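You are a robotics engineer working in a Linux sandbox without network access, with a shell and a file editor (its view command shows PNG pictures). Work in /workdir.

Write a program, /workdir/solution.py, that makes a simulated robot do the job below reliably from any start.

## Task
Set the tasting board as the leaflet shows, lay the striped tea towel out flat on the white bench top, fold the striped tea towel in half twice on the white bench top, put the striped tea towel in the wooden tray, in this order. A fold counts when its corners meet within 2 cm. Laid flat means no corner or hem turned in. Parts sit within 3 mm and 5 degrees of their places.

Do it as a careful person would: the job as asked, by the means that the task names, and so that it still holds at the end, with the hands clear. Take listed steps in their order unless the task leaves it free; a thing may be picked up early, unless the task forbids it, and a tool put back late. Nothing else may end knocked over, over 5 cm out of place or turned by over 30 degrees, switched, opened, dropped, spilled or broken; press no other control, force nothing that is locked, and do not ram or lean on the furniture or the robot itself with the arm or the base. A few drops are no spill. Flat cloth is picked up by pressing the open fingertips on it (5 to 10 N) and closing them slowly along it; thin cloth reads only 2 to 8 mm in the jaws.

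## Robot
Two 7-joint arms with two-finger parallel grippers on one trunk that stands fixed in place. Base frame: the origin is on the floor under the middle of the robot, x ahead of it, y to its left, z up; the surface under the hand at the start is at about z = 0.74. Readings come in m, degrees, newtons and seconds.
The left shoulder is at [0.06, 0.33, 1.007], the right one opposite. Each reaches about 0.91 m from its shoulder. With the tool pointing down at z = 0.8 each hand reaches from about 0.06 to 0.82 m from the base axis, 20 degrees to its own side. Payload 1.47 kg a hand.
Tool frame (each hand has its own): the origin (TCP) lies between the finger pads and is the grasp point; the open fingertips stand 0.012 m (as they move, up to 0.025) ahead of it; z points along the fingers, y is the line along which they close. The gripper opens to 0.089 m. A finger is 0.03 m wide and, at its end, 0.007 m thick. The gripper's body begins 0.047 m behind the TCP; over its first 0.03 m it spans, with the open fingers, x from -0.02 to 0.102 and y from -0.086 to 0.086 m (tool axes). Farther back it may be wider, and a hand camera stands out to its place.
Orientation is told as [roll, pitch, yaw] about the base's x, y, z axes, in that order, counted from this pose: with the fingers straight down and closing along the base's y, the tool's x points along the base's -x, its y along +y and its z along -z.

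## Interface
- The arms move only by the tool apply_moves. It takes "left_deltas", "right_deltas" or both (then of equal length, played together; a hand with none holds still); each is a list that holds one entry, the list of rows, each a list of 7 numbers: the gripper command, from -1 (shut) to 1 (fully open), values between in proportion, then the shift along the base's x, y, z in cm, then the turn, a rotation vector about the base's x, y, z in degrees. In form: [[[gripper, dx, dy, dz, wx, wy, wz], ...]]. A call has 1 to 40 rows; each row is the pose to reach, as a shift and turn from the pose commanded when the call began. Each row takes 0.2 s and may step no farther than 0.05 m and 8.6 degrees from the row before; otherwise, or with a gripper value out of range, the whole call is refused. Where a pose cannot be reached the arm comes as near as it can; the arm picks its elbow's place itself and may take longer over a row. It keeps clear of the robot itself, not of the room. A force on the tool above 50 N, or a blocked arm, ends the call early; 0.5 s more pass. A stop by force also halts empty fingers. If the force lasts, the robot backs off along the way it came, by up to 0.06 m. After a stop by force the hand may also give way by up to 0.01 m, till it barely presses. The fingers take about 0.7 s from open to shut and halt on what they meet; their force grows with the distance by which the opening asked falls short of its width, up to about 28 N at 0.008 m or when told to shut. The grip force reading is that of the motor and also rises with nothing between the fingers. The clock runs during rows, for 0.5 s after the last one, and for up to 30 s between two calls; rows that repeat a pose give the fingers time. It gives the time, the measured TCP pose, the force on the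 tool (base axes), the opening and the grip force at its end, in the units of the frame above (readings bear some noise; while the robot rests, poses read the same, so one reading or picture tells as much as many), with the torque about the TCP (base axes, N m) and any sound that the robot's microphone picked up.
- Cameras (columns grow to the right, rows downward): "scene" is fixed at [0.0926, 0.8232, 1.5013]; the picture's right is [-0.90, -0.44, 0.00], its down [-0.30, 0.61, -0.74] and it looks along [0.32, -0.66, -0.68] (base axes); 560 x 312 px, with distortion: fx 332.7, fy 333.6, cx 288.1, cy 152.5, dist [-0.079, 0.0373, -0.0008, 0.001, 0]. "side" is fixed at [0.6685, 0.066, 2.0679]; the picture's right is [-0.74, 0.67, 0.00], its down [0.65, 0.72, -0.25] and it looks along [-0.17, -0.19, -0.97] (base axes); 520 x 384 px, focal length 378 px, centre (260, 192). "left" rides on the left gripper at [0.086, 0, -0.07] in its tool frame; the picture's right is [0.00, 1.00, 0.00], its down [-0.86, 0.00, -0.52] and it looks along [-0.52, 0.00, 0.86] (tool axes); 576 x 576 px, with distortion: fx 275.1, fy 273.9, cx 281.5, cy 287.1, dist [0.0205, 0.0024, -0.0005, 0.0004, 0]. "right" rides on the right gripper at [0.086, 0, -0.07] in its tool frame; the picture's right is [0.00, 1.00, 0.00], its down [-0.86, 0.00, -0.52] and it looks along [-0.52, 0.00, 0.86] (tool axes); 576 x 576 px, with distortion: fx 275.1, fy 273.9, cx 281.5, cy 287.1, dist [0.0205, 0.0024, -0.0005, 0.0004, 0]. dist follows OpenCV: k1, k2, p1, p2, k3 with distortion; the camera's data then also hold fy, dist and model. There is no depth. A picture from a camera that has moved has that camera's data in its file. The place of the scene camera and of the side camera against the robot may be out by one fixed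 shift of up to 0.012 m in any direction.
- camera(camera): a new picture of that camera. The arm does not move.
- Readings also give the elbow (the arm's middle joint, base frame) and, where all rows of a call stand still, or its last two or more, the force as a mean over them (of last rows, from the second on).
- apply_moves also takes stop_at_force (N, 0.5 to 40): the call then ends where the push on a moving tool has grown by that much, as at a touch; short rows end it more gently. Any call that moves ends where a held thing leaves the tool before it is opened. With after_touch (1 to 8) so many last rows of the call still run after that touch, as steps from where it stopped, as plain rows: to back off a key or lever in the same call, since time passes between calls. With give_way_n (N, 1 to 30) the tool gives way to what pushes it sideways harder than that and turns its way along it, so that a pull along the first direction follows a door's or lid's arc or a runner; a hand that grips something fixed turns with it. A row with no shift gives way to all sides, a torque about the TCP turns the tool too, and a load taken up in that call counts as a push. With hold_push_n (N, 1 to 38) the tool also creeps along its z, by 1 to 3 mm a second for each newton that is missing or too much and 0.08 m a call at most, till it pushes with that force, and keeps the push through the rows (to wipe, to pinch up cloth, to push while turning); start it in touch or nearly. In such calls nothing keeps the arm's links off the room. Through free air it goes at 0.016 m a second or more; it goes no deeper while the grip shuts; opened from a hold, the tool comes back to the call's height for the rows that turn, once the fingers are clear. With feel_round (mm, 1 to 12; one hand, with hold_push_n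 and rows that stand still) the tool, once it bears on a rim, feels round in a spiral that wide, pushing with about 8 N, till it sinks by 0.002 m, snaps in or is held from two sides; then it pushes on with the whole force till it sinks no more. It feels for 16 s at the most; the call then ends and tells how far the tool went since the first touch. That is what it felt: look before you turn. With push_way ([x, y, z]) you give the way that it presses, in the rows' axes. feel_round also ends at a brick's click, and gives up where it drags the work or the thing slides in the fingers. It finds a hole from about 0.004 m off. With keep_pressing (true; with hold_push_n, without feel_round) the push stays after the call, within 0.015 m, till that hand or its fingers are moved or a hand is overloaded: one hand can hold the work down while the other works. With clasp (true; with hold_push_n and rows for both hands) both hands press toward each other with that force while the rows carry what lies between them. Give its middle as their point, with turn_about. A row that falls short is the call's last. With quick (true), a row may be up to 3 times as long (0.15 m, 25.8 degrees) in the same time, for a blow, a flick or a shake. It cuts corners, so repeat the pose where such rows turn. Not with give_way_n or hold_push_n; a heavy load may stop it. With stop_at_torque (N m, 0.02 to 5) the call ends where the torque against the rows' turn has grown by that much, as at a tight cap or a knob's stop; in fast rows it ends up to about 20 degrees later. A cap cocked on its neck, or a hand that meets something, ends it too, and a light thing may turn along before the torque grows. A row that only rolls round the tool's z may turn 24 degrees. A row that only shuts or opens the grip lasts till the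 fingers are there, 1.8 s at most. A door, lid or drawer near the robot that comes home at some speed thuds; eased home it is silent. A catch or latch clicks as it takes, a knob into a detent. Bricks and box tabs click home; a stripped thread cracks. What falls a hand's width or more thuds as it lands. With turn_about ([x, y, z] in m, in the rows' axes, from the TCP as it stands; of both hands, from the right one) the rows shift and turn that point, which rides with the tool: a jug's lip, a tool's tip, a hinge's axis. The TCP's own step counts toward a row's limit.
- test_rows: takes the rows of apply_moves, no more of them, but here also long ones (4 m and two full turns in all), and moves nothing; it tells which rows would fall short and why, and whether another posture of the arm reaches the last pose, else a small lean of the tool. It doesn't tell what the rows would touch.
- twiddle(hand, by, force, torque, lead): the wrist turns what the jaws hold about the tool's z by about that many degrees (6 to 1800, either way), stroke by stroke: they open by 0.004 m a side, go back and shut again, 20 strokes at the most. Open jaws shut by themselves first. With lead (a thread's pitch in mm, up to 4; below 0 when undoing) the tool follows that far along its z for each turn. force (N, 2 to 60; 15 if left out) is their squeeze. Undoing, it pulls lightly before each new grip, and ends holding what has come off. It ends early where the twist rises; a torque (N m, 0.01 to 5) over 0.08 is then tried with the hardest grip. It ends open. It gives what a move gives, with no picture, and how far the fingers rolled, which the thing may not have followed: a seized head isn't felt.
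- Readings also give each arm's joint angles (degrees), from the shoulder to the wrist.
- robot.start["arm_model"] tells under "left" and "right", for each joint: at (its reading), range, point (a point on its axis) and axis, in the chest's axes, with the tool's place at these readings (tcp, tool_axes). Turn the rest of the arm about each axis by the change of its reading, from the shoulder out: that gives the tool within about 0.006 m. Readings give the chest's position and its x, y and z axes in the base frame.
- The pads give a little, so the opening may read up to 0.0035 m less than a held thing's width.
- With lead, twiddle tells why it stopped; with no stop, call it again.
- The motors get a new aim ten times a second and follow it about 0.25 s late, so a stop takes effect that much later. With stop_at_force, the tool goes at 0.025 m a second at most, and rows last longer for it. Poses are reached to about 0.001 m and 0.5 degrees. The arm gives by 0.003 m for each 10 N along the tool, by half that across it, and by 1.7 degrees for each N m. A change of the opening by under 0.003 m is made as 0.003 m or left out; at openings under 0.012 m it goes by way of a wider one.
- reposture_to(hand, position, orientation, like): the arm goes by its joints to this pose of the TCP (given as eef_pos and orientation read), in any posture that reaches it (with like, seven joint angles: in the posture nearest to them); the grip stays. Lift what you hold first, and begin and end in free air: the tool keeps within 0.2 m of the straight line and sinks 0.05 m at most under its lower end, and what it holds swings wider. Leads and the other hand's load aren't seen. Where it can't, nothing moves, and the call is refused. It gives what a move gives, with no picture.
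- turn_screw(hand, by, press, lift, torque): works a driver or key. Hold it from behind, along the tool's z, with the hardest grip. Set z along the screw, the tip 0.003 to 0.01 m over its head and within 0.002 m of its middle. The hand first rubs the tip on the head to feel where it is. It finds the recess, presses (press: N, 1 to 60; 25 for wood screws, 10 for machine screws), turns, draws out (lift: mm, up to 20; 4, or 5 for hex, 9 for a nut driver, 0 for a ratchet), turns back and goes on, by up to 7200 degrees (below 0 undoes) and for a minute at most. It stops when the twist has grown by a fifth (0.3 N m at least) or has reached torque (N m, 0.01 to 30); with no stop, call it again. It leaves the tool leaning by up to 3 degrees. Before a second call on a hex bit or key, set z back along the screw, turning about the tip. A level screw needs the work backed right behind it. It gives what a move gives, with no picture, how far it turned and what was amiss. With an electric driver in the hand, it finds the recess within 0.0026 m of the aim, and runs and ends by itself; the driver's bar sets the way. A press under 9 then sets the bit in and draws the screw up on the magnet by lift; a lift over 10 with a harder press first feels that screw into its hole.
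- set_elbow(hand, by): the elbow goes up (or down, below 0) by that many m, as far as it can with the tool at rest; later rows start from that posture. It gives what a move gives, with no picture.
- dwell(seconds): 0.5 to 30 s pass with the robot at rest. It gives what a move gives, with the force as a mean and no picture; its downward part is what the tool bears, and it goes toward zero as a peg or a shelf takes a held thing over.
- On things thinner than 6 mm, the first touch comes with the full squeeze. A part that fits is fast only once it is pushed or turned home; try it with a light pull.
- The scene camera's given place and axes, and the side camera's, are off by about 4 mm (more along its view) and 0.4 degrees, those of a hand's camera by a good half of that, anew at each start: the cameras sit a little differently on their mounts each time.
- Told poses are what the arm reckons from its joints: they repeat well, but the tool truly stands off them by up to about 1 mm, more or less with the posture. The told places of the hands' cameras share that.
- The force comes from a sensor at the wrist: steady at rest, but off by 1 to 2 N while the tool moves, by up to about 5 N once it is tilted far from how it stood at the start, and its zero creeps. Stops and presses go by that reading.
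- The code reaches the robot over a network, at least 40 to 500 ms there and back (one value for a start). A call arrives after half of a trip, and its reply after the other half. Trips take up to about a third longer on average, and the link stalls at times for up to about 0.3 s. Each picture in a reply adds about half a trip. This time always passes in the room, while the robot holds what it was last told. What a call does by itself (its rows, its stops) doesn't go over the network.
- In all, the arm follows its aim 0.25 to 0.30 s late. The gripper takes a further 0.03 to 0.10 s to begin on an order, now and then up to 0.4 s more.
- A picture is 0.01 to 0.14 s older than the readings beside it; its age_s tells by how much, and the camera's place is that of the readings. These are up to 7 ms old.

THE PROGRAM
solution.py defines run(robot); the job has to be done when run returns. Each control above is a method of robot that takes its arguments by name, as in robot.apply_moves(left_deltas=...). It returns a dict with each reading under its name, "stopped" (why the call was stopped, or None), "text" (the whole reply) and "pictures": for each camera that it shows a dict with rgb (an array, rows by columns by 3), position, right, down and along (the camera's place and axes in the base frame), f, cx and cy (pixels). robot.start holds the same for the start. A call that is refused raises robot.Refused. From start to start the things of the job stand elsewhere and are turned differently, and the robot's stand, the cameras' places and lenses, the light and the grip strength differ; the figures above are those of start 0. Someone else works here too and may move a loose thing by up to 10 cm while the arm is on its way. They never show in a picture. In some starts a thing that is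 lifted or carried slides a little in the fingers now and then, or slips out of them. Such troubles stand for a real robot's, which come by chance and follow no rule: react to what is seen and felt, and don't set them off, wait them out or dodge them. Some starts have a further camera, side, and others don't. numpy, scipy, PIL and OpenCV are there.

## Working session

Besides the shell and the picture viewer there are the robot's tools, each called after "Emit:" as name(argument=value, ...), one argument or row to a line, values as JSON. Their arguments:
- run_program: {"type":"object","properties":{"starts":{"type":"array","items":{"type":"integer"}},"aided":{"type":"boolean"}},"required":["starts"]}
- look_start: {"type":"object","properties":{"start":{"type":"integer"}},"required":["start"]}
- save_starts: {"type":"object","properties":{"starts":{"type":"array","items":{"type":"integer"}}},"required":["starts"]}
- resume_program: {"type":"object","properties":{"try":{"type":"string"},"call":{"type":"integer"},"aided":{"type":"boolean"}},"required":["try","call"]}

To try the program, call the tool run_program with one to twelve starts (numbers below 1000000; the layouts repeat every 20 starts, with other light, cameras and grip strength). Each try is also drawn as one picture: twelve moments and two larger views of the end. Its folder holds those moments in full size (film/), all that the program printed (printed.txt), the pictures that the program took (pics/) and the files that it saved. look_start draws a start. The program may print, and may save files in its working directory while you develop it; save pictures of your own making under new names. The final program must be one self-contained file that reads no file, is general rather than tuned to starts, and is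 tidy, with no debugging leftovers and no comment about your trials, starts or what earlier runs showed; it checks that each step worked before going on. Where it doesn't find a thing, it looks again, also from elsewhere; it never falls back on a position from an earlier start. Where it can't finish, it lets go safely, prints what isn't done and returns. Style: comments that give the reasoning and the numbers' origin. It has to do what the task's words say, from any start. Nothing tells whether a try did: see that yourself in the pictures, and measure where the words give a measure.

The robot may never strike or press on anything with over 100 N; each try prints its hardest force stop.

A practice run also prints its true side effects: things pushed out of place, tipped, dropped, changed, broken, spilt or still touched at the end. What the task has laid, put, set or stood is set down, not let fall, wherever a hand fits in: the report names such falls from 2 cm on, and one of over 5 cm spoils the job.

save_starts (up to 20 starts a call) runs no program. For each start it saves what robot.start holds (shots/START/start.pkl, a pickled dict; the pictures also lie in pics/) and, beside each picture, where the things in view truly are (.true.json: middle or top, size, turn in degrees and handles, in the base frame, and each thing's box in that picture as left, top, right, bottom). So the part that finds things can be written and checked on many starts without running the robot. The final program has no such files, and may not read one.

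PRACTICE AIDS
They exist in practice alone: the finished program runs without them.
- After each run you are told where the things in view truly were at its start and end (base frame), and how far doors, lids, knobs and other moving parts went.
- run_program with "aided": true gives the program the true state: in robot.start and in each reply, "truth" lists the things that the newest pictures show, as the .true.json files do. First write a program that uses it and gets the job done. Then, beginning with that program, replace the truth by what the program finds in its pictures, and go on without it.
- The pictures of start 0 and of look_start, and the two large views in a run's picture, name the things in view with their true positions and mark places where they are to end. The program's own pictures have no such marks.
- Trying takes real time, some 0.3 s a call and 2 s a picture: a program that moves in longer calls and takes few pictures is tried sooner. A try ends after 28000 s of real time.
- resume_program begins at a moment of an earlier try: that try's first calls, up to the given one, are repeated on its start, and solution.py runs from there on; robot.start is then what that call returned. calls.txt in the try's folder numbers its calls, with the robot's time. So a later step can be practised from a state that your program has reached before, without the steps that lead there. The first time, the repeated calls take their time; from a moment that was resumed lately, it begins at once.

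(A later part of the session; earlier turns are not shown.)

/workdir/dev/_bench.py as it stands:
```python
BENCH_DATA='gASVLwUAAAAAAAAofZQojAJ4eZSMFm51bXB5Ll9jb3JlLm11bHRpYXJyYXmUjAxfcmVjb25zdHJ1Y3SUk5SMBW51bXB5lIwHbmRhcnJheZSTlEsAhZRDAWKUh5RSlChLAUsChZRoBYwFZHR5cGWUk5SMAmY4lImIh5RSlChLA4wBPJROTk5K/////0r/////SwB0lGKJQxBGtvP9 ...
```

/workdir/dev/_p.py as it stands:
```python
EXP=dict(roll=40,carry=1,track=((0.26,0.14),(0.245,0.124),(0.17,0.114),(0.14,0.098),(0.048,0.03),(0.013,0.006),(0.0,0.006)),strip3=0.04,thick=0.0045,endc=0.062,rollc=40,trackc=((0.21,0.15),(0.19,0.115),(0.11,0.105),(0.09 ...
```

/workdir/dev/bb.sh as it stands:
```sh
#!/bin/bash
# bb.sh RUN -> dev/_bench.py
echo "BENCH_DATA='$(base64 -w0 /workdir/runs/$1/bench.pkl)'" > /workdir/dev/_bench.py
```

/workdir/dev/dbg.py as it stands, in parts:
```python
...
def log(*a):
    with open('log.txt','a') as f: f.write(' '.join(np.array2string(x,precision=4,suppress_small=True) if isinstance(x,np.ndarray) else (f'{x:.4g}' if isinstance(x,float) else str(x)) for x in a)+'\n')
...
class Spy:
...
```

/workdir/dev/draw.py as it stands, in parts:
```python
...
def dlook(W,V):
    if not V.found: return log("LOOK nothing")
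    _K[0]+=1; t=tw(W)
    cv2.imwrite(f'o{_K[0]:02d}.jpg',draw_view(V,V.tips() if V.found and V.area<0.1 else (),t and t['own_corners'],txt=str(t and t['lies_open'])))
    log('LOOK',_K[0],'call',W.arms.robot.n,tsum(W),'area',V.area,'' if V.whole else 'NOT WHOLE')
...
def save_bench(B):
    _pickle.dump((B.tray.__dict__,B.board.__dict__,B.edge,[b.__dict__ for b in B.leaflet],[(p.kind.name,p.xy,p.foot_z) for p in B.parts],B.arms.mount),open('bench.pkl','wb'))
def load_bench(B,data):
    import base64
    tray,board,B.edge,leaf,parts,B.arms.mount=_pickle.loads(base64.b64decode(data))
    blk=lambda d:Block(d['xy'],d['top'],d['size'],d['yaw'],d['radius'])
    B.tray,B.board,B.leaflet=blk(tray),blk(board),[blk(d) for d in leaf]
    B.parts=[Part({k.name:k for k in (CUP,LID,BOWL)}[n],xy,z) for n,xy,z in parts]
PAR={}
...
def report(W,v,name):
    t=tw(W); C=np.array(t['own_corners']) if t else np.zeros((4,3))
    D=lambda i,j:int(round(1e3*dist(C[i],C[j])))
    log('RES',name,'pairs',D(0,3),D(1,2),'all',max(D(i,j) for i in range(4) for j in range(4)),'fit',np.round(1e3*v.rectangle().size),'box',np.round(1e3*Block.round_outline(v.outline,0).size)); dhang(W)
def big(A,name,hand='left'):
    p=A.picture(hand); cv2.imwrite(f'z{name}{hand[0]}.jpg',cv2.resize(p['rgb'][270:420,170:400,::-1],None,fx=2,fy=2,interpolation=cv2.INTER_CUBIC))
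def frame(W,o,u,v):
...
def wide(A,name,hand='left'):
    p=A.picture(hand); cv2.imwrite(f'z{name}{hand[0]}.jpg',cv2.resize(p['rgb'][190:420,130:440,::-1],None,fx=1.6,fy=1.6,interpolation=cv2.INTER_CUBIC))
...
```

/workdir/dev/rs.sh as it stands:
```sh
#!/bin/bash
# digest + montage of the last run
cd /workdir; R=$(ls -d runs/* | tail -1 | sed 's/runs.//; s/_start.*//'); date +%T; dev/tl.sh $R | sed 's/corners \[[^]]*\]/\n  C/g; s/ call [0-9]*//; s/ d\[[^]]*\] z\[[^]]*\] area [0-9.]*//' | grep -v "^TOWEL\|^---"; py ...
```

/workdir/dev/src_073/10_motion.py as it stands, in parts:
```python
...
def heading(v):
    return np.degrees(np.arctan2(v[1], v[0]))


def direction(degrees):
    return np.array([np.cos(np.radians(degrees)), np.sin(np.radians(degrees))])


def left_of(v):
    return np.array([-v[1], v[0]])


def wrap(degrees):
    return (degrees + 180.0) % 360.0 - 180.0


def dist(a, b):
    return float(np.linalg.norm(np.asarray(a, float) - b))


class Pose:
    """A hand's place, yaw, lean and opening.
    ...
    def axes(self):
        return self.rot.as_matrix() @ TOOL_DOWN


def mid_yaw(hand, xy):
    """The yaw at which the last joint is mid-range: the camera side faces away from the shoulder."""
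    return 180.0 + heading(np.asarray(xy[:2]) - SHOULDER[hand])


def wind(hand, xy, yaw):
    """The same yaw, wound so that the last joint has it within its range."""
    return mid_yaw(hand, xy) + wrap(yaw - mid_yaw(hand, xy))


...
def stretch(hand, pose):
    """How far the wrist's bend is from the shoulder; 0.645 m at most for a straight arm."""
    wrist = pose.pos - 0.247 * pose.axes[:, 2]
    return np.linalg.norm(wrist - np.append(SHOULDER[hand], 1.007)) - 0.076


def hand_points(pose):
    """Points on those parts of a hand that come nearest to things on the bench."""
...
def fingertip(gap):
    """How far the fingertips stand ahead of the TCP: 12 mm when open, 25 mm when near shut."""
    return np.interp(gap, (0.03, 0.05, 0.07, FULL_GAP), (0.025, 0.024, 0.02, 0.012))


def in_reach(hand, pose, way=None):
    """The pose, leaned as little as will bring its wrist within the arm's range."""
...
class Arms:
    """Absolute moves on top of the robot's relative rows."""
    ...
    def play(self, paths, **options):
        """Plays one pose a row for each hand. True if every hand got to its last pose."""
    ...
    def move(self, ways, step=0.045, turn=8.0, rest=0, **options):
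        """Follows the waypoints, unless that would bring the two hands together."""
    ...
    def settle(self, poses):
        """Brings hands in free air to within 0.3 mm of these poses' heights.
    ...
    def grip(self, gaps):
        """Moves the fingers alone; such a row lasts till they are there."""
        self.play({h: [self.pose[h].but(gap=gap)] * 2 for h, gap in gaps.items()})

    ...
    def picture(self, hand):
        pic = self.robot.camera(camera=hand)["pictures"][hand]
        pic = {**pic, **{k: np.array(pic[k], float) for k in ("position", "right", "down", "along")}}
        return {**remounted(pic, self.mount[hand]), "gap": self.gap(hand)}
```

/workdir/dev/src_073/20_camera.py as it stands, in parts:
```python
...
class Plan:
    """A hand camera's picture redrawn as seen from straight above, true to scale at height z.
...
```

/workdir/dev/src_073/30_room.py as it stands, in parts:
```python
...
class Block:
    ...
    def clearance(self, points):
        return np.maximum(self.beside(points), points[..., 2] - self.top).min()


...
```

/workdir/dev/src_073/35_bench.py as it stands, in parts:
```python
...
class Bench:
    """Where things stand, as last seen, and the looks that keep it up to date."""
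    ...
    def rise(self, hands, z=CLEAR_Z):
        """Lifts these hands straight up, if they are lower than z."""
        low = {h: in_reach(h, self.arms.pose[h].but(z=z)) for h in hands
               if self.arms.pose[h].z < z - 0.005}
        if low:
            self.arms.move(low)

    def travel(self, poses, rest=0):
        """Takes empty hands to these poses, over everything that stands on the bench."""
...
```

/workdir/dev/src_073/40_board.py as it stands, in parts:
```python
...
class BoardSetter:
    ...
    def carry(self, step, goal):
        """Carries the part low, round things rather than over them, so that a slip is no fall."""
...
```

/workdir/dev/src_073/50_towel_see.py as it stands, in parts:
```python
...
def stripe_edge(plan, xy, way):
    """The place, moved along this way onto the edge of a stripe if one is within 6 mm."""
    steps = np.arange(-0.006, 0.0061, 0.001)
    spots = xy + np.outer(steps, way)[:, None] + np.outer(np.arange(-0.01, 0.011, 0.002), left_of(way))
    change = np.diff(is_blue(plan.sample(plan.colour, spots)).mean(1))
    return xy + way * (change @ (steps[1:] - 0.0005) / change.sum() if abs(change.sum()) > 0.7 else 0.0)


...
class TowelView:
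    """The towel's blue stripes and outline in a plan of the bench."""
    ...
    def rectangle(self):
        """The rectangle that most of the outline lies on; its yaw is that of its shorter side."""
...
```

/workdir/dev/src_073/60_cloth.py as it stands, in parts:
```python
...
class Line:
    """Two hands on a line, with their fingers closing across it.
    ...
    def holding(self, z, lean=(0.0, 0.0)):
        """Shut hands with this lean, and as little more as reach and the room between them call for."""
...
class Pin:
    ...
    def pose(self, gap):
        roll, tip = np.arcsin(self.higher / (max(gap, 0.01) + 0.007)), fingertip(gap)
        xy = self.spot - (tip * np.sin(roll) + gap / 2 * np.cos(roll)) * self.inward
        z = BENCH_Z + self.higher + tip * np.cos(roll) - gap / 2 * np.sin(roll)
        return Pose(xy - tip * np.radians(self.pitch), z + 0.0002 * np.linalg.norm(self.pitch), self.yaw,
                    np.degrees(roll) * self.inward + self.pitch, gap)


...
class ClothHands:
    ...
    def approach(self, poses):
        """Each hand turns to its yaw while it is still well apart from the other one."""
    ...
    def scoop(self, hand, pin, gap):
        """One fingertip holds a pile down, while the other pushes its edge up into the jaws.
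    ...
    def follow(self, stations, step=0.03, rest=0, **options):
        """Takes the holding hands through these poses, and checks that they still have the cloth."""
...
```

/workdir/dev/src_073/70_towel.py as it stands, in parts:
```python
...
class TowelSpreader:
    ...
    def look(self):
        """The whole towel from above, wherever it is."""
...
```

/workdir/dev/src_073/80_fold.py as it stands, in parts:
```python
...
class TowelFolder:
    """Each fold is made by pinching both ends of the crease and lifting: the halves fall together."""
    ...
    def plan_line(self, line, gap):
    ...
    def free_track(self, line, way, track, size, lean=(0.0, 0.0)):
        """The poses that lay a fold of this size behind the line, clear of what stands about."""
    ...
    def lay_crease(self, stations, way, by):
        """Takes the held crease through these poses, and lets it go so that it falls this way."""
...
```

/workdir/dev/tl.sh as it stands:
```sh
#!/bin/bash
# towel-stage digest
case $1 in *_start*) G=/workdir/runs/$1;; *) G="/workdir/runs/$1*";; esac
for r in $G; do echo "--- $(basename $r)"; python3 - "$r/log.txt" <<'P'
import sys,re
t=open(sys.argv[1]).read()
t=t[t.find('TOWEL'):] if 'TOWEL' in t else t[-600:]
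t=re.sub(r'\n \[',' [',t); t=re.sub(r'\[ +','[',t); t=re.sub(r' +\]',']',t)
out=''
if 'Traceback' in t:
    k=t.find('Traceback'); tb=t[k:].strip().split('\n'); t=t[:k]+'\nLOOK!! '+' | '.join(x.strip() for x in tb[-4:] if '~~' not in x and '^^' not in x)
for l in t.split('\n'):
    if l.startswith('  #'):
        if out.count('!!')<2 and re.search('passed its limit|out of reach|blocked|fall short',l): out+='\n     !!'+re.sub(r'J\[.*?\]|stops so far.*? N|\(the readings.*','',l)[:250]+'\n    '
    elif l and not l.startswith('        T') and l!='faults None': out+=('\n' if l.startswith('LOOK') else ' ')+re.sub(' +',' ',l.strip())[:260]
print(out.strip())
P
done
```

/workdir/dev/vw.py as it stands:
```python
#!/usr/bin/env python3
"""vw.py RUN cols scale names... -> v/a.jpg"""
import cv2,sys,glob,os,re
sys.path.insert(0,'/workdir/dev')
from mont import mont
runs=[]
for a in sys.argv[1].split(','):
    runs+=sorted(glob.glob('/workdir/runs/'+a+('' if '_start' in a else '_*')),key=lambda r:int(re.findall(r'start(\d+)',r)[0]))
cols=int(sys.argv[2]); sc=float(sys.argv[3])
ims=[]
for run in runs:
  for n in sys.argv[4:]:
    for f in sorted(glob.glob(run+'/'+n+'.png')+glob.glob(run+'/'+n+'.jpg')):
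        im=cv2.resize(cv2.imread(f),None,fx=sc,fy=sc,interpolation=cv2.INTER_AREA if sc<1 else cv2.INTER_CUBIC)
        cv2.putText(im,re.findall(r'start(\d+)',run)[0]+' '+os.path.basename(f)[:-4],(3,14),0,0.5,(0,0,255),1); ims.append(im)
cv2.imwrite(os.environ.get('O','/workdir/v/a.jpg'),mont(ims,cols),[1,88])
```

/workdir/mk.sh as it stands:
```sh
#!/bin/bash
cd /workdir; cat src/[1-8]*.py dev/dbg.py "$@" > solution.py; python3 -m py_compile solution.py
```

```bash
cd /workdir && dev/tl.sh 073_start17 | cut -c1-250; dev/tl.sh 073_start19 | cut -c1-250
```

```text
--- 073_start17
TOWEL call 83 origin [0.3113 -0.306]
LOOK 1 call 92 open 0.25 top 0.794 d[82 131 164 81 204 94] z[1 1 13 15] area 0.0253 take l 70 yaw 3 is c2@41 pinched 0.0043 trail l
LOOK 2 call 101 open 0.37 top 0.827 d[105 63 237 273 332 184] z[2 2 77 2] area 0.04179 take r 87 yaw 51 is c0@44 pinched 0.0043 span 0.3669 l0u r0u trail r
LOOK 3 call 116 open 0.31 top 0.819 d[125 95 200 222 306 107] z[51 1 1 1] area 0.03652 take l 89 yaw 147 is c2@30 pinched 0.0043 span 0.3682 r0u l0u trail l
LOOK 4 call 131 open 0.32 top 0.818 d[160 137 237 234 369 127] z[1 1 50 1] area 0.0329 take r 43 yaw 123 is c0@8 pinched 0.0036 span 0.3946 l0u r0u
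LOOK 5 call 144 open 0.52 top 0.79 d[248 186 298 335 398 136] z[7 2 23 6] area 0.05543 take r 66 yaw 128 is c3@4 pinched 0.0033 span 0.2084 l90u r0c
LOOK 6 call 159 open 0.56 top 0.776 d[220 203 282 328 392 348] z[4 1 3 1] area 0.06112 take l 91 yaw 167 is c1@8 pinched 0.0026 trail l
LOOK 7 call 168 open 0.37 top 0.814 d[212 175 260 254 91 433] z[5 45 1 1] area 0.03788 take r 67 yaw 120 is c3@7 pinched 0.0026 span 0.4444 l0c r0u
LOOK 8 call 181 open 0.52 top 0.79 d[219 266 366 369 173 449] z[3 22 15 11] area 0.05675 take r 87 yaw 144 is c0@2 pinched 0.0026 span 0.2345 l90c r0c
LOOK 9 call 196 open 0.53 top 0.77 d[246 157 172 341 260 328] z[-68 -144 1 1] area 0.05265 slide 0.1382 2
LOOK 10 call 206 open 0.74 top 0.765 d[272 164 316 395 292 478] z[6 5 1 1] area 0.08024 take l 92 yaw 14 is c0@6 pinched 0.0026 EXC an arm was held up
LOOK 11 call 222 open 0.17 top 0.799 d[54 43 93 45 82 52] z[25 1 1 1] area 0.01774 take l 46 yaw 191 is c2@108 pinched 0.0036 trail l
LOOK 12 call 231 open 0.22 top 0.826 d[89 49 97 123 132 58] z[7 4 1 1] area 0.02362 take r 71 yaw 140 is c0@17 pinched 0.004 span 0.2575 l0u r0u trail r
LOOK 13 call 246 open 0.4 top 0.825 d[197 169 232 260 429 65] z[64 1 1 3] area 0.04501 take l 87 yaw 278 is c2@3 pinched 0.0026 span 0.4219 r0u l180c
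LOOK 14 call 259 open 0.49 top 0.798 d[205 224 364 350 444 184] z[26 10 23 1] area 0.0553 by place take r 48 yaw 142 is c3@16 pinched 0.0036 span 0.2359 l90c r0u
LOOK 15 call 274 open 0.96 top 0.757 d[276 261 391 369 475 455] z[1 1 1 1] area 0.106 WIPE 1 r 0.01124 WIPE 2 r 0.008733
LOOK 16 call 288 open 0.97 top 0.756 d[276 271 392 378 484 461] z[2 1 1 1] area 0.1083 faults [13. 11. 5. 6. 5. 9. 9.] HEM lay_out is c1@6 c0@15 pinched 0.0026 0.0026
LOOK 17 call 303 open 0.82 top 0.749 d[288 273 324 295 423 412] z[-84 -67 1 1] area 0.08635 slide 0.0994 2
LOOK!! v=W.spread_out(); log('FLAT',A.reply['clock'],'call',S.n) | File "solution.py", line 1499, in spread_out | raise Failed("the towel does not lie flat") | <run_path>.Failed: the towel does not lie flat
--- 073_start19
TOWEL call 87 origin [0.3179 -0.408]
LOOK 1 call 96 open 0.26 top 0.795 d[87 55 152 229 215 184] z[1 1 1 22] area 0.02905 take l 59 yaw 230 is c0@54 pinched 0.0065 trail l
LOOK 2 call 105 open 0.24 top 0.839 d[45 69 173 194 214 163] z[63 4 2 2] area 0.02891 NOT WHOLE take r 65 yaw 129 is c2@9 pinched 0.0043 span 0.3629 l0u r0u trail r
LOOK 3 call 121 open 0.38 top 0.828 d[163 184 322 229 413 175] z[1 1 78 1] area 0.04103 take l 76 yaw 146 is c0@46 pinched 0.0029 span 0.419 r0u l0c
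LOOK 4 call 134 open 0.53 top 0.789 d[154 227 364 308 409 189] z[3 7 29 1] area 0.06163 take r 86 yaw 143 is c1@3 pinched 0.0032 span 0.1908 l90c r0c
LOOK 5 call 149 open 0.61 top 0.765 d[161 192 336 233 359 300] z[-97 -62 1 1] area 0.06327 slide 0.1112 2
LOOK 6 call 159 open 0.76 top 0.764 d[205 198 397 326 464 352] z[-3 1 1 1] area 0.08423 take r 90 yaw 105 is c1@5 pinched 0.0029 trail r
LOOK 7 call 168 open 0.33 top 0.818 d[144 167 252 225 111 360] z[1 46 1 1] area 0.03852 take l 44 yaw 111 is c3@46 pinched 0.0065 span 0.3426 r0c l0u trail r
LOOK 8 call 183 open 0.36 top 0.819 d[198 127 279 214 88 393] z[1 48 1 1] area 0.04031 take l 76 yaw 183 is c3@3 pinched 0.0032 span 0.3745 r0c l0c
LOOK 9 call 196 open 0.41 top 0.798 d[213 225 293 261 84 377] z[1 28 12 22] area 0.04934 take r 89 yaw 149 is c2@9 pinched 0.0036 span 0.2329 l90c r0c
LOOK 10 call 211 open 0.28 top 0.76 d[126 263 132 188 138 312] z[8 4 -262 -263] area 0.02426 slide 0.2946 1
LOOK 11 call 218 open 0.73 top 0.756 d[119 167 392 382 394 429] z[5 4 0 4] area 0.08349 take r 88 yaw 87 is c1@5 pinched 0.0036 trail r
LOOK 12 call 225 open 0.4 top 0.821 d[88 179 237 321 150 410] z[1 50 1 1] area 0.04497 take l 94 yaw 175 is c3@2 pinched 0.0032 span 0.4156 r0c l0c
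LOOK 13 call 238 open 0.52 top 0.791 d[217 226 299 361 153 402] z[1 17 7 22] area 0.06189 take r 89 yaw 137 is c2@1 pinched 0.0029 span 0.2353 l90c r0c
LOOK 14 call 253 open 0.61 top 0.767 d[159 248 343 225 339 342] z[7 7 -58 -145] area 0.06481 slide 0.1438 2
LOOK 15 call 263 open 0.85 top 0.759 d[162 283 394 380 387 489] z[5 7 1 1] area 0.09515 WIPE 2 r 0.01506
LOOK 16 call 272 open 0.85 top 0.759 d[162 282 393 379 387 487] z[5 7 1 1] area 0.09491 faults [5. 2. 16. 2. 7. 4. 47.] HEM lay_out is c3@13 c2@2 pinched 0.0036 0.0029
LOOK 17 call 287 open 0.79 top 0.769 d[254 286 332 351 405 463] z[1 6 -62 -42] area 0.08266 slide 0.08933 2
LOOK!! v=W.spread_out(); log('FLAT',A.reply['clock'],'call',S.n) | File "solution.py", line 1499, in spread_out | raise Failed("the towel does not lie flat") | <run_path>.Failed: the towel does not lie flat
```

```bash
cd /workdir && cat > dev/rb.sh <<'E'
#!/bin/bash
# rb.sh RUN -> dev/_bench.py with bench and mount
cd /workdir; dev/bb.sh $1
python3 - $1 >> dev/_bench.py <<'P'
import sys,re
l=[l for l in open('/workdir/runs/'+sys.argv[1]+'/log.txt') if l.startswith('mount')][-1]
print('MOUNT=',[float(x) for x in re.findall(r'-?\d+\.\d*',l)])
P
E
chmod +x dev/rb.sh; dev/rb.sh 073_start13; tail -c 100 dev/_bench.py
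cat > dev/r16.py <<'E'
def gather2(H,poses,push,mid,relief,rel,lag=0):
    A=H.arms
    def rows(h,gaps): return [A.pose[h].but(gap=g,xy=A.pose[h].xy+(0.0002*(k%2)*(k>3 or gaps[0]<0.04),0)) for k,g in enumerate(gaps)]
    def closing(h,end):
        g0=poses[h].gap; n=int(round((max(p.gap for p in poses.values())-end)/PAR['rate']))
        c=[g0]*4+list(np.linspace(g0,end,n+1)[1:])+[end]*2
        return [g0]*lag+c if h=='left' else c+[end]*lag
    A.play({h:rows(h,closing(h,mid if relief else 0.0)) for h in poses},hold_push_n=push)
    log('LOOK stage1',*[A.gap(h) for h in poses],*[A.reply[h+'_ft_torque'] for h in poses]); rel('s1')
    if relief:
        big(A,'1')
        A.play({h:rows(h,[mid]*4+list(np.linspace(mid,0.0,5)[1:])+[0.0]*2) for h in poses},hold_push_n=relief)
    A.grip({h:0.0 for h in poses})
    log('pinched',*[A.gap(h) for h in poses]); rel('shut'); big(A,'2')
def fold2(self,view):
    plan = Plan(view.plan.pic, BENCH_Z + 0.006, view.centre, 0.25)
    shape = TowelView(plan).rectangle()
    out = shape.axes[0] * np.sign(shape.axes[0, 1])
    across, half = left_of(out), shape.size[0] / 2
    rel=frame(self,shape.xy+half*out,-across,out); rel('before')
    spine, hem = (stripe_edge(plan, shape.xy + along * out, across) for along in (PAR['ends'][0] - half, half - PAR['ends'][1]))
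    line = Line((spine + hem) / 2, heading(hem - spine), dist(spine, hem), {"left": 180.0, "right": 0.0})
    poses = {h: p.but(z=p.z + 0.002 - 0.024+fingertip(g),gap=g) for (h, p),g in zip(self.plan_line(line, 0.052).items(),PAR['gaps'])}
    self.hands.approach({h: p.but(z=p.z + 0.035) for h, p in poses.items()})
    poses = {h: p.but(xy=stripe_edge(Plan(self.arms.picture(h), plan.z, p.xy, 0.03), p.xy, across)) for h, p in poses.items()}
    log('own',*[round(-1e3*(p.xy-shape.xy)@across,1) for p in poses.values()])
    self.arms.move({h: p.but(z=p.z + 0.002) for h, p in poses.items()}, step=0.012, rest=2)
    gather2(self.hands,poses,PAR['push'],PAR['mid'],PAR['relief'],rel,PAR['lag'])
    self.hands.follow([line.holding(0.82), line.holding(0.935)], step=0.025, rest=1)
    rel('up'); wide(self.arms,'3')
    way, origin = direction(150.0), self.spreader.origin
    end = origin + (max(0.127, 0.44 - origin[0]), 0.226)
    self.lay_crease(self.free_track(line.but(middle=end, heading=60.0), way, SECOND_TRACK, TWICE_FOLDED, -ROLL * way), way, 0.03)
    return way
def run(robot):
    S=Spy(robot); A=Arms(S); B=Bench(A); load_bench(B,BENCH_DATA); save_bench(B); A.mount['right']=np.array(MOUNT)
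    open('bench_note.txt','w').write('x'); log('mount',A.mount['right'])
    PAR.update(push=8,lag=0,gaps=(0.052,0.052),ends=(0.019,0.021),mid=0.022,relief=0,rate=0.007,carry=0); PAR.update(EXP)
    try:
        W=TowelSpreader(B); log('TOWEL call',S.n,EXP)
        F=TowelFolder(W); H=W.hands
        v=W.look()
        if v.area>0.045:
            report(W,v,'f1'); way=fold2(F,v); v=W.look()
        else: way=direction(150)
        report(W,v,'f2')
        if not PAR['carry']: return
        F.carry(v.rectangle(),way)
        v=W.see('right',B.tray.xy,1.05); dlook(W,v); report(W,v,'tray')
    except Exception as e:
        import traceback; log(traceback.format_exc())
E
cat > dev/e.sh <<'E'
#!/bin/bash
# e.sh 'params' [file]
cd /workdir; echo "EXP=dict($1)" > dev/_p.py; ./mk.sh dev/draw.py dev/_bench.py dev/_p.py ${2:-dev/r16.py}
E
chmod +x dev/e.sh; dev/e.sh "push=15,relief=2,mid=0.022"
```

```text
AAAAAAAAAAAAAAAAAAAAAAAAAACUdJRidXSULg=='
MOUNT= [0.002, -0.0019, 0.0002, -0.002, -0.0058, -0.0025]
```

Emit:
resume_program(
  try="073_start13",
  call=171,
  aided=true,
)

```text
start 13: the program ran to its end; ended at 476 s after 30 calls; force stops 0; side effects: none; picture: runs/076_start13/film.png
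truly, at the start (base frame, m): tasting board middle [0.631, 0.199, 0.749], turned -5.0 degrees; brewing cup middle [0.652, 0.419, 0.768], turned 30.0 degrees; china lid middle [0.712, 0.511, 0.754], turned -106.0 degrees; tasting bowl middle [0.485, 0.395, 0.759], turned -62.0 degrees; tasting bowl middle [0.459, 0.487, 0.759], turned -19.0 degrees; tasting bowl middle [0.446, 0.115, 0.759], turned -171.0 degrees; striped tea towel middle [0.6, -0.014, 0.757], its own corners [[0.501, -0.031, 0.741], [0.583, -0.05, 0.741], [0.686, 0.082, 0.741], [0.561, 0.1, 0.741]], 26% lying open; white bench top top [0.696, -0.01, 0.74], turned -90.0 degrees; towel tray top [0.536, -0.37, 0.745], turned -90.0 degrees; wooden tray middle [0.536, -0.37, 0.752], turned -90.0 degrees
truly, at the end (base frame, m): tasting board middle [0.631, 0.199, 0.749], turned -5.0 degrees; brewing cup middle [0.597, 0.237, 0.779], turned 26.0 degrees; china lid middle [0.597, 0.237, 0.814], turned -109.0 degrees; tasting bowl middle [0.663, 0.161, 0.771], turned -42.0 degrees; tasting bowl middle [0.592, 0.167, 0.771], turned 122.0 degrees; tasting bowl middle [0.669, 0.231, 0.771], turned -62.0 degrees; striped tea towel middle [0.557, -0.07, 0.745], its own corners [[0.661, -0.019, 0.742], [0.663, -0.028, 0.749], [0.668, -0.028, 0.742], [0.667, -0.028, 0.741]], 27% lying open; white bench top top [0.696, -0.01, 0.74], turned -90.0 degrees; towel tray top [0.536, -0.37, 0.745], turned -90.0 degrees
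```

```bash
cd /workdir && dev/rs.sh 4 0.8 'z*' o02
```

```text
20:35:28
LOOK 1 open 0.52 top 0.752 RES f1 pairs 4 4 all 298 fit [196. 293.] box [200. 296.] 
  C (-128,77,1) (126,-73,0) (128,-76,0) (-128,73,0)
LOOK before (-152,2,2) (143,2,1) (147,0,1) (-149,-2,1) own -4.1 -2.5
LOOK stage1 0.0218 0.0221 [0.2, 0.06, 0.01] [0.11, 0.11, 0.0]
LOOK s1 (-132,6,2) (133,2,3) (136,3,1) (-129,3,1) pinched 0.0044 0.0024
LOOK shut (-135,0,2) (127,5,3) (129,4,1) (-133,-2,1)
LOOK up (-6,-1,38) (5,-6,38) (-5,1,35) (-5,-4,34) track 0.01 8
LOOK hanging (-4,-2,12) (9,2,21) (-2,1,11) (-3,-1,10) 0.0044 0.002
LOOK off (-7,-4,2) (0,3,9) (4,0,2) (3,1,1)
LOOK 2 open 0.27 top 0.763 RES f2 pairs 11 9 all 12 fit [141. 196.] box [143. 202.] 
  C (-4,7,-2) (-2,-2,5) (3,-2,-2) (2,-2,-3)
```

View /workdir/v/a.jpg

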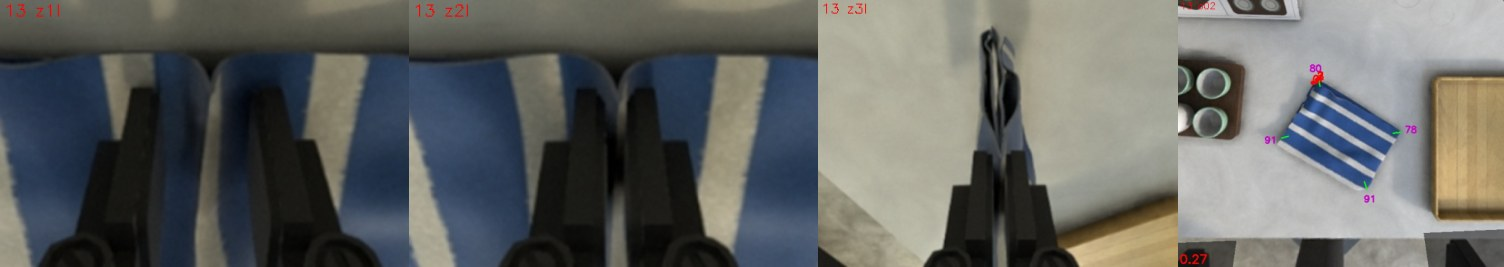

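```bash
cd /workdir && cat > dev/r17.py <<'E'
def low(B,hand,xy,yaw,name,z=0.79,lean=38):
    A=B.arms; p=Pose(xy,z,wind(hand,xy,yaw),lean*direction(yaw))
    while B.clearance(hand_points(p))<0.005: p=p.but(z=p.z+0.005)
    B.travel({hand:p},rest=2); shot(A,hand,name)
def shot(A,hand,name):
    p=A.picture(hand); cv2.imwrite(f'z{name}.jpg',cv2.resize(p['rgb'][200:440,130:440,::-1],None,fx=1.6,fy=1.6,interpolation=cv2.INTER_CUBIC))
def run(robot):
    S=Spy(robot); A=Arms(S); B=Bench(A); load_bench(B,BENCH_DATA); save_bench(B); A.mount['right']=np.array(MOUNT); log('mount',A.mount['right'])
    PAR.update(EXP)
    try:
        W=TowelSpreader(B); log('TOWEL call',S.n,EXP)
        F=TowelFolder(W); H=W.hands
        v=W.look(); report(W,v,'f2'); shape=v.rectangle(); way=direction(150)
        out = shape.axes[0] * np.sign(shape.axes[0] @ way); up=-left_of(out)
        rel=frame(F,None,-out,up); rel('before')
        edge=shape.xy+(0.145-shape.size[0]/2)*out
        low(B,'right',edge-0.09*up-0.01*out,heading(up),'1')
        low(B,'right',edge+0.0*out,heading(-out),'2')
        B.rise(['right'])
        low(B,'left',edge+0.09*up-0.01*out,heading(-up),'3')
        B.rise(['left'])
    except Exception as e:
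        import traceback; log(traceback.format_exc())
E
sed -i "s/        low(B,'left'/        H.park('right'); low(B,'left'/" dev/r17.py; dev/e.sh "" dev/r17.py
```

```text
(no output)
```

Emit:
resume_program(
  try="076_start13",
  call=30,
  aided=true,
)

```text
start 13: the program ran to its end; ended at 97 s after 17 calls; force stops 0; side effects: none; picture: runs/077_start13/film.png
truly, at the start (base frame, m): tasting board middle [0.631, 0.199, 0.749], turned -5.0 degrees; brewing cup middle [0.652, 0.419, 0.768], turned 30.0 degrees; china lid middle [0.712, 0.511, 0.754], turned -106.0 degrees; tasting bowl middle [0.485, 0.395, 0.759], turned -62.0 degrees; tasting bowl middle [0.459, 0.487, 0.759], turned -19.0 degrees; tasting bowl middle [0.446, 0.115, 0.759], turned -171.0 degrees; striped tea towel middle [0.6, -0.014, 0.757], its own corners [[0.501, -0.031, 0.741], [0.583, -0.05, 0.741], [0.686, 0.082, 0.741], [0.561, 0.1, 0.741]], 26% lying open; white bench top top [0.696, -0.01, 0.74], turned -90.0 degrees; towel tray top [0.536, -0.37, 0.745], turned -90.0 degrees; wooden tray middle [0.536, -0.37, 0.752], turned -90.0 degrees
truly, at the end (base frame, m): tasting board middle [0.631, 0.199, 0.749], turned -5.0 degrees; brewing cup middle [0.597, 0.237, 0.779], turned 26.0 degrees; china lid middle [0.712, 0.511, 0.754], turned -106.0 degrees; tasting bowl middle [0.485, 0.395, 0.759], turned -62.0 degrees; tasting bowl middle [0.459, 0.487, 0.759], turned -19.0 degrees; tasting bowl middle [0.446, 0.115, 0.759], turned -171.0 degrees; striped tea towel middle [0.6, -0.014, 0.757], its own corners [[0.501, -0.031, 0.741], [0.583, -0.05, 0.741], [0.686, 0.082, 0.741], [0.561, 0.1, 0.741]], 26% lying open; white bench top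 top [0.696, -0.01, 0.74], turned -90.0 degrees; towel tray top [0.536, -0.37, 0.745], turned -90.0 degrees; leaflet middle [0.891, 0.216, 0.873], turned -91.0 degrees; wooden tray middle [0.536, -0.37, 0.752], turned -90.0 degrees
```

```bash
cd /workdir && dev/rs.sh 3 1 'z*'; tail -5 runs/076_start13/calls.txt | cut -c1-200
```

```text
20:39:55
LOOK 1 open 0.26 top 0.8 RES f2 pairs 144 167 all 217 fit [171. 228.] box [183. 236.] 
  C (-82,-56,0) (0,-75,0) (103,57,0) (-22,75,0)
LOOK before (64,-76,1) (75,8,1) (-67,97,1) (-72,-29,1)
197 461.8 s apply_moves
198 467.2 s apply_moves
199 471.6 s reposture_to
200 475.8 s apply_moves
201 476.0 s camera
```

Emit:
resume_program(
  try="076_start13",
  call=201,
  aided=true,
)

```text
start 13: the program ran to its end; ended at 511 s after 14 calls; force stops 0; side effects: none; picture: runs/078_start13/film.png
truly, at the start (base frame, m): tasting board middle [0.631, 0.199, 0.749], turned -5.0 degrees; brewing cup middle [0.652, 0.419, 0.768], turned 30.0 degrees; china lid middle [0.712, 0.511, 0.754], turned -106.0 degrees; tasting bowl middle [0.485, 0.395, 0.759], turned -62.0 degrees; tasting bowl middle [0.459, 0.487, 0.759], turned -19.0 degrees; tasting bowl middle [0.446, 0.115, 0.759], turned -171.0 degrees; striped tea towel middle [0.6, -0.014, 0.757], its own corners [[0.501, -0.031, 0.741], [0.583, -0.05, 0.741], [0.686, 0.082, 0.741], [0.561, 0.1, 0.741]], 26% lying open; white bench top top [0.696, -0.01, 0.74], turned -90.0 degrees; towel tray top [0.536, -0.37, 0.745], turned -90.0 degrees; wooden tray middle [0.536, -0.37, 0.752], turned -90.0 degrees
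truly, at the end (base frame, m): tasting board middle [0.631, 0.199, 0.749], turned -5.0 degrees; brewing cup middle [0.597, 0.237, 0.779], turned 26.0 degrees; china lid middle [0.597, 0.237, 0.814], turned -109.0 degrees; tasting bowl middle [0.663, 0.161, 0.771], turned -42.0 degrees; tasting bowl middle [0.592, 0.167, 0.771], turned 122.0 degrees; tasting bowl middle [0.669, 0.231, 0.771], turned -62.0 degrees; striped tea towel middle [0.557, -0.07, 0.745], its own corners [[0.661, -0.019, 0.742], [0.663, -0.028, 0.749], [0.668, -0.028, 0.742], [0.667, -0.028, 0.741]], 27% lying open; white bench top top [0.696, -0.01, 0.74], turned -90.0 degrees; towel tray top [0.536, -0.37, 0.745], turned -90.0 degrees; leaflet middle [0.891, 0.216, 0.873], turned -91.0 degrees; wooden tray middle [0.536, -0.37, 0.752], turned -90.0 degrees
```

```bash
cd /workdir && dev/rs.sh 3 1 'z*'
```

```text
20:44:07
LOOK 1 open 0.27 top 0.763 RES f2 pairs 11 9 all 12 fit [141. 195.] box [143. 202.] 
  C (-4,7,-2) (-2,-2,5) (3,-2,-2) (2,-2,-3)
LOOK before (-7,4,2) (0,-3,9) (4,0,2) (3,-1,1)
```

View /workdir/v/a.jpg

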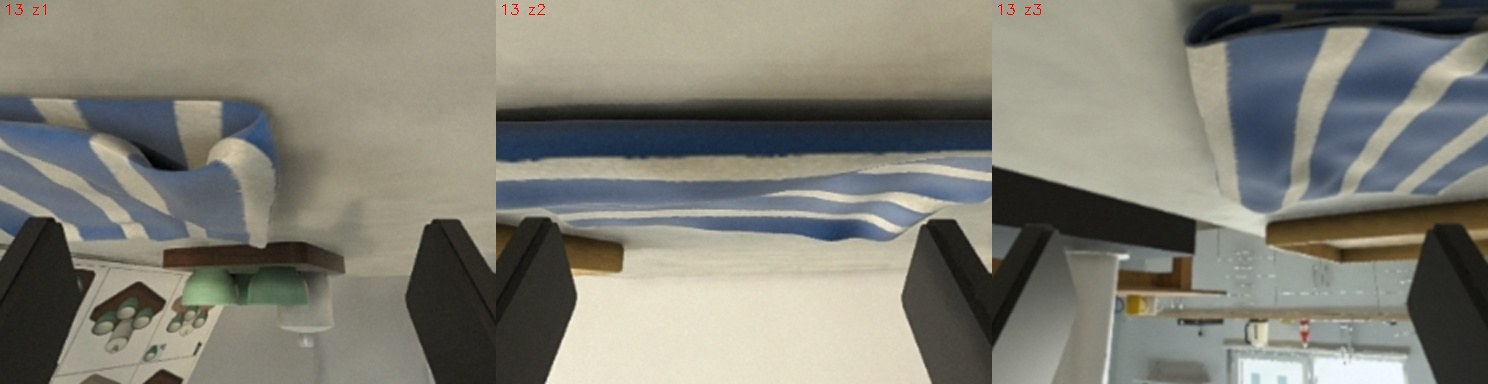

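```bash
cd /workdir && cat > dev/r18.py <<'E'
def shot(A,hand,name):
    p=A.picture(hand); cv2.imwrite(f'z{name}.jpg',cv2.resize(p['rgb'][230:440,150:420,::-1],None,fx=1.4,fy=1.4,interpolation=cv2.INTER_CUBIC))
def spat(xy,inward,yaw,roll,gap,up=0.001):
    r=np.radians(roll); tip=fingertip(gap)
    return Pose(xy+(gap/2*np.cos(r)-tip*np.sin(r))*inward,BENCH_Z+up+0.007*np.sin(r)+tip*np.cos(r)+gap/2*np.sin(r),yaw,roll*inward,gap)
def carry2(self,shape,way):
    A=self.arms; H=self.hands
    out = shape.axes[0] * np.sign(shape.axes[0] @ way); up=-left_of(out)
    rel=frame(self,None,-out,up); rel('before')
    edge=shape.xy+(0.143-shape.size[0]/2)*out+PAR['along']*up
    yaw = wind("right", edge, heading(out) + PAR['side'])
    if PAR['mode']=='spat':
        R,g=PAR['roll'],PAR['gap']
        p0=spat(edge+0.012*out,-out,yaw,R,g)
        log('clear',self.bench.clearance(hand_points(p0)),stretch('right',p0))
        self.bench.travel({'right':p0.but(z=0.9)}); A.move({'right':p0.but(z=p0.z+0.006)},step=0.03); A.settle({'right':p0})
        shot(A,'right','1')
        A.move({'right':spat(edge-PAR['depth']*out,-out,yaw,R,g)},step=0.006,rest=1); rel('under'); shot(A,'right','2')
        path=[spat(edge-PAR['depth']*out,-out,yaw,R,x) for x in np.linspace(g,0.005,6)]
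        A.play({'right':[p.but(gap=q.gap) for p,q in zip(path[1:]+path[-1:],path)]+[path[-1].but(gap=0.0)]*3})
        A.grip({'right':0.0})
        spot=edge-PAR['depth']*out; free=0.145-PAR['depth']
    else:
        spot=edge-PAR['strip']*out; free=0.147-PAR['strip']
        H.scoop("right", Pin(spot, -out, yaw, PAR['thick']), PAR['strip'] + 0.015)
    log('held',A.gap('right')); rel('shut'); shot(A,'right','3')
    H.follow([{"right": in_reach("right", Pose(spot - back * out, TOUCH_Z + up_, yaw, gap=0.0))}
                       for back, up_ in ((0.005, 0.03), (0.04, 0.09), (0.06, free + 0.05))], step=0.02, rest=1)
    rel('up'); shot(A,'right','4')
    tray = self.bench.tray
    along = tray.axes[0] * np.sign(tray.axes[0, 1])
    yaw += wrap(heading(along) - heading(out))
    if PAR['flip']: yaw=wind('right',tray.xy,yaw+180)
    log('yaw',yaw,mid_yaw('right',tray.xy))
    e=free-0.107
    self.lay_crease([{"right": in_reach("right", Pose(tray.xy + (PAR['endc'] - back-e*(k<5)) * along, TOUCH_Z + up_+e*(k<3)+e/2*(k==3), yaw, -PAR['rollc'] * along, 0.0))}
                     for k,(back, up_) in enumerate(TRAY_TRACK)], along, 0.04)
def run(robot):
    S=Spy(robot); A=Arms(S); B=Bench(A); load_bench(B,BENCH_DATA); save_bench(B); A.mount['right']=np.array(MOUNT); log('mount',A.mount['right'])
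    PAR.update(mode='spat',roll=50,gap=0.04,depth=0.024,along=0.0,side=90,strip=0.028,thick=0.006,flip=0,endc=0.08,rollc=40); PAR.update(EXP)
    try:
        W=TowelSpreader(B); log('TOWEL call',S.n,EXP)
        F=TowelFolder(W); H=W.hands
        v=W.look(); report(W,v,'f2')
        carry2(F,v.rectangle(),direction(150))
        v=W.see('right',B.tray.xy,1.05); dlook(W,v); report(W,v,'tray')
    except Exception as e:
        import traceback; log(traceback.format_exc())
E
dev/e.sh "" dev/r18.py
```

```text
(no output)
```

Emit:
resume_program(
  try="076_start13",
  call=201,
  aided=true,
)

```text
start 13: the program ran to its end; ended at 518 s after 23 calls; force stops 0; side effects: none; picture: runs/079_start13/film.png
truly, at the start (base frame, m): tasting board middle [0.631, 0.199, 0.749], turned -5.0 degrees; brewing cup middle [0.652, 0.419, 0.768], turned 30.0 degrees; china lid middle [0.712, 0.511, 0.754], turned -106.0 degrees; tasting bowl middle [0.485, 0.395, 0.759], turned -62.0 degrees; tasting bowl middle [0.459, 0.487, 0.759], turned -19.0 degrees; tasting bowl middle [0.446, 0.115, 0.759], turned -171.0 degrees; striped tea towel middle [0.6, -0.014, 0.757], its own corners [[0.501, -0.031, 0.741], [0.583, -0.05, 0.741], [0.686, 0.082, 0.741], [0.561, 0.1, 0.741]], 26% lying open; white bench top top [0.696, -0.01, 0.74], turned -90.0 degrees; towel tray top [0.536, -0.37, 0.745], turned -90.0 degrees; wooden tray middle [0.536, -0.37, 0.752], turned -90.0 degrees
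truly, at the end (base frame, m): tasting board middle [0.631, 0.199, 0.749], turned -5.0 degrees; brewing cup middle [0.597, 0.237, 0.779], turned 26.0 degrees; china lid middle [0.597, 0.237, 0.814], turned -109.0 degrees; tasting bowl middle [0.663, 0.161, 0.771], turned -42.0 degrees; tasting bowl middle [0.592, 0.167, 0.771], turned 122.0 degrees; tasting bowl middle [0.669, 0.231, 0.771], turned -62.0 degrees; striped tea towel middle [0.538, -0.357, 0.753], its own corners [[0.579, -0.43, 0.746], [0.622, -0.423, 0.75], [0.634, -0.427, 0.747], [0.633, -0.428, 0.746]], 23% lying open; white bench top top [0.696, -0.01, 0.74], turned -90.0 degrees; towel tray top [0.536, -0.362, 0.745], turned -90.0 degrees; wooden tray middle [0.536, -0.362, 0.752], turned -90.0 degrees
```

```bash
cd /workdir && dev/rs.sh 5 0.85 'z*' o02
```

```text
20:47:31
LOOK 1 open 0.27 top 0.763 RES f2 pairs 11 9 all 12 fit [141. 196.] box [143. 202.] 
  C (-4,7,-2) (-2,-2,5) (3,-2,-2) (2,-2,-3)
LOOK before (-7,4,2) (0,-3,9) (4,0,2) (3,-1,1) clear 0.0658 0.4052
LOOK under (-7,4,2) (0,-3,8) (4,0,2) (3,-1,1) held 0.0037
LOOK shut (-6,5,2) (-4,-6,6) (5,1,2) (4,0,1)
LOOK up (-22,-8,34) (21,7,40) (3,0,29) (-2,1,28) yaw 180 175.1
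LOOK hanging (-24,6,30) (26,-1,48) (2,-1,32) (-3,-2,30) 0.0027
LOOK off (3,38,6) (-4,-5,10) (0,-17,7) (1,-16,6)
LOOK 2 open 0.23 top 0.776 RES tray pairs 54 13 all 55 fit [142. 194.] box [147. 202.] 
  C (-38,-3,-1) (5,4,3) (17,0,0) (16,-1,-1)
```

View /workdir/v/a.jpg

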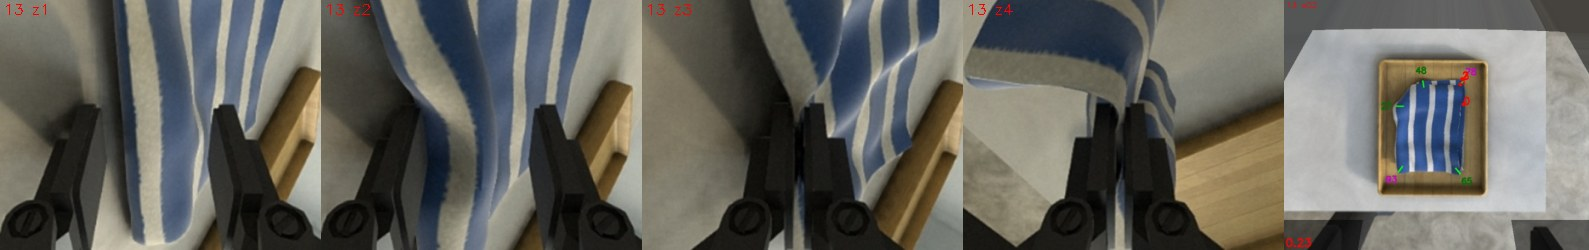

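```bash
cd /workdir && dev/e.sh "mode='scoop',strip=0.036,thick=0.0045,endc=0.065" dev/r18.py
```

```text
(no output)
```

Emit:
resume_program(
  try="076_start13",
  call=201,
  aided=true,
)

```text
start 13: the program ran to its end; ended at 511 s after 17 calls; force stops 0; side effects: none; picture: runs/080_start13/film.png
truly, at the start (base frame, m): tasting board middle [0.631, 0.199, 0.749], turned -5.0 degrees; brewing cup middle [0.652, 0.419, 0.768], turned 30.0 degrees; china lid middle [0.712, 0.511, 0.754], turned -106.0 degrees; tasting bowl middle [0.485, 0.395, 0.759], turned -62.0 degrees; tasting bowl middle [0.459, 0.487, 0.759], turned -19.0 degrees; tasting bowl middle [0.446, 0.115, 0.759], turned -171.0 degrees; striped tea towel middle [0.6, -0.014, 0.757], its own corners [[0.501, -0.031, 0.741], [0.583, -0.05, 0.741], [0.686, 0.082, 0.741], [0.561, 0.1, 0.741]], 26% lying open; white bench top top [0.696, -0.01, 0.74], turned -90.0 degrees; towel tray top [0.536, -0.37, 0.745], turned -90.0 degrees; wooden tray middle [0.536, -0.37, 0.752], turned -90.0 degrees
truly, at the end (base frame, m): tasting board middle [0.631, 0.199, 0.749], turned -5.0 degrees; brewing cup middle [0.597, 0.237, 0.779], turned 26.0 degrees; china lid middle [0.597, 0.237, 0.814], turned -109.0 degrees; tasting bowl middle [0.663, 0.161, 0.771], turned -42.0 degrees; tasting bowl middle [0.592, 0.167, 0.771], turned 122.0 degrees; tasting bowl middle [0.669, 0.231, 0.771], turned -62.0 degrees; striped tea towel middle [0.539, -0.372, 0.754], its own corners [[0.578, -0.448, 0.746], [0.614, -0.437, 0.751], [0.619, -0.449, 0.748], [0.622, -0.45, 0.746]], 22% lying open; white bench top top [0.696, -0.01, 0.74], turned -90.0 degrees; towel tray top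 [0.536, -0.37, 0.745], turned -90.0 degrees; wooden tray middle [0.536, -0.37, 0.752], turned -90.0 degrees
```

```bash
cd /workdir && dev/rs.sh 5 0.85 'z*' o02
```

```text
20:50:06
LOOK 1 open 0.27 top 0.763 RES f2 pairs 11 9 all 12 fit [141. 196.] box [143. 202.] 
  C (-4,7,-2) (-2,-2,5) (3,-2,-2) (2,-2,-3)
LOOK before (-7,4,2) (0,-3,9) (4,0,2) (3,-1,1) scooped 0.0068 held 0.0068
LOOK shut (-5,4,2) (-5,-4,7) (6,0,2) (4,-1,1)
LOOK up (-14,12,18) (16,-7,34) (3,-6,22) (-5,0,17) yaw 180 175.1
LOOK hanging (-30,-1,16) (23,2,47) (10,-1,30) (-3,0,21) 0.0044
LOOK off (2,30,6) (-9,-6,11) (3,-11,8) (4,-14,6)
LOOK 2 open 0.22 top 0.776 RES tray pairs 44 13 all 44 fit [148. 181.] box [154. 193.] 
  C (-30,-2,-2) (6,9,3) (11,-3,0) (14,-4,-2)
```

View /workdir/v/a.jpg

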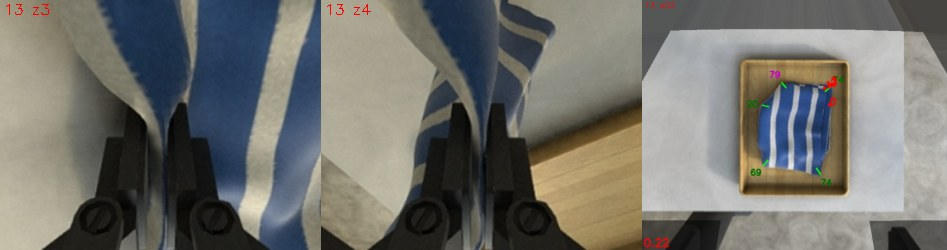

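```bash
cd /workdir && cat > dev/r19.py <<'E'
def shot(A,hand,name):
    p=A.picture(hand); cv2.imwrite(f'z{name}.jpg',cv2.resize(p['rgb'][230:440,150:420,::-1],None,fx=1.4,fy=1.4,interpolation=cv2.INTER_CUBIC))
def carry3(self,shape,way):
    A=self.arms; H=self.hands
    crease = shape.axes[0] * np.sign(shape.axes[0] @ way); out=left_of(crease)*PAR['sidesign']
    rel=frame(self,None,-out,crease); rel('before')
    edge=shape.xy+shape.size[1]/2*out+(PAR['fromfree']-shape.size[0]/2)*crease
    yaw = wind("right", edge, heading(out) + PAR['side'])
    spot=edge-PAR['strip']*out; free=0.197-PAR['strip']
    H.scoop("right", Pin(spot, -out, yaw, PAR['thick']), PAR['strip'] + 0.015)
    log('held',A.gap('right')); rel('shut'); shot(A,'right','3')
    H.follow([{"right": in_reach("right", Pose(spot - back * out, TOUCH_Z + up_, yaw, gap=0.0))}
                       for back, up_ in ((0.005, 0.03), (0.04, 0.1), (0.09, free + 0.05))], step=0.02, rest=1)
    rel('up'); shot(A,'right','4')
    tray = self.bench.tray
    along = -tray.axes[1] * np.sign(tray.axes[1, 0])
    yaw += wrap(heading(along) - heading(out))
    log('yaw',yaw,mid_yaw('right',tray.xy))
    e=free-0.107
    self.lay_crease([{"right": in_reach("right", Pose(tray.xy + (PAR['endc'] - back-e*(k<4)) * along, TOUCH_Z + up_+e*(k<3)+e/2*(k==3), yaw, -PAR['rollc'] * along, 0.0))}
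                     for k,(back, up_) in enumerate(TRAY_TRACK)], along, 0.03)
def run(robot):
    S=Spy(robot); A=Arms(S); B=Bench(A); load_bench(B,BENCH_DATA); save_bench(B); A.mount['right']=np.array(MOUNT); log('mount',A.mount['right'])
    PAR.update(sidesign=1,fromfree=0.06,side=-90,strip=0.036,thick=0.0045,endc=0.085,rollc=40); PAR.update(EXP)
    try:
        W=TowelSpreader(B); log('TOWEL call',S.n,EXP)
        F=TowelFolder(W); H=W.hands
        v=W.look(); report(W,v,'f2')
        carry3(F,v.rectangle(),direction(150))
        v=W.see('right',B.tray.xy,1.05); dlook(W,v); report(W,v,'tray')
    except Exception as e:
        import traceback; log(traceback.format_exc())
E
dev/e.sh "" dev/r19.py
```

```text
(no output)
```

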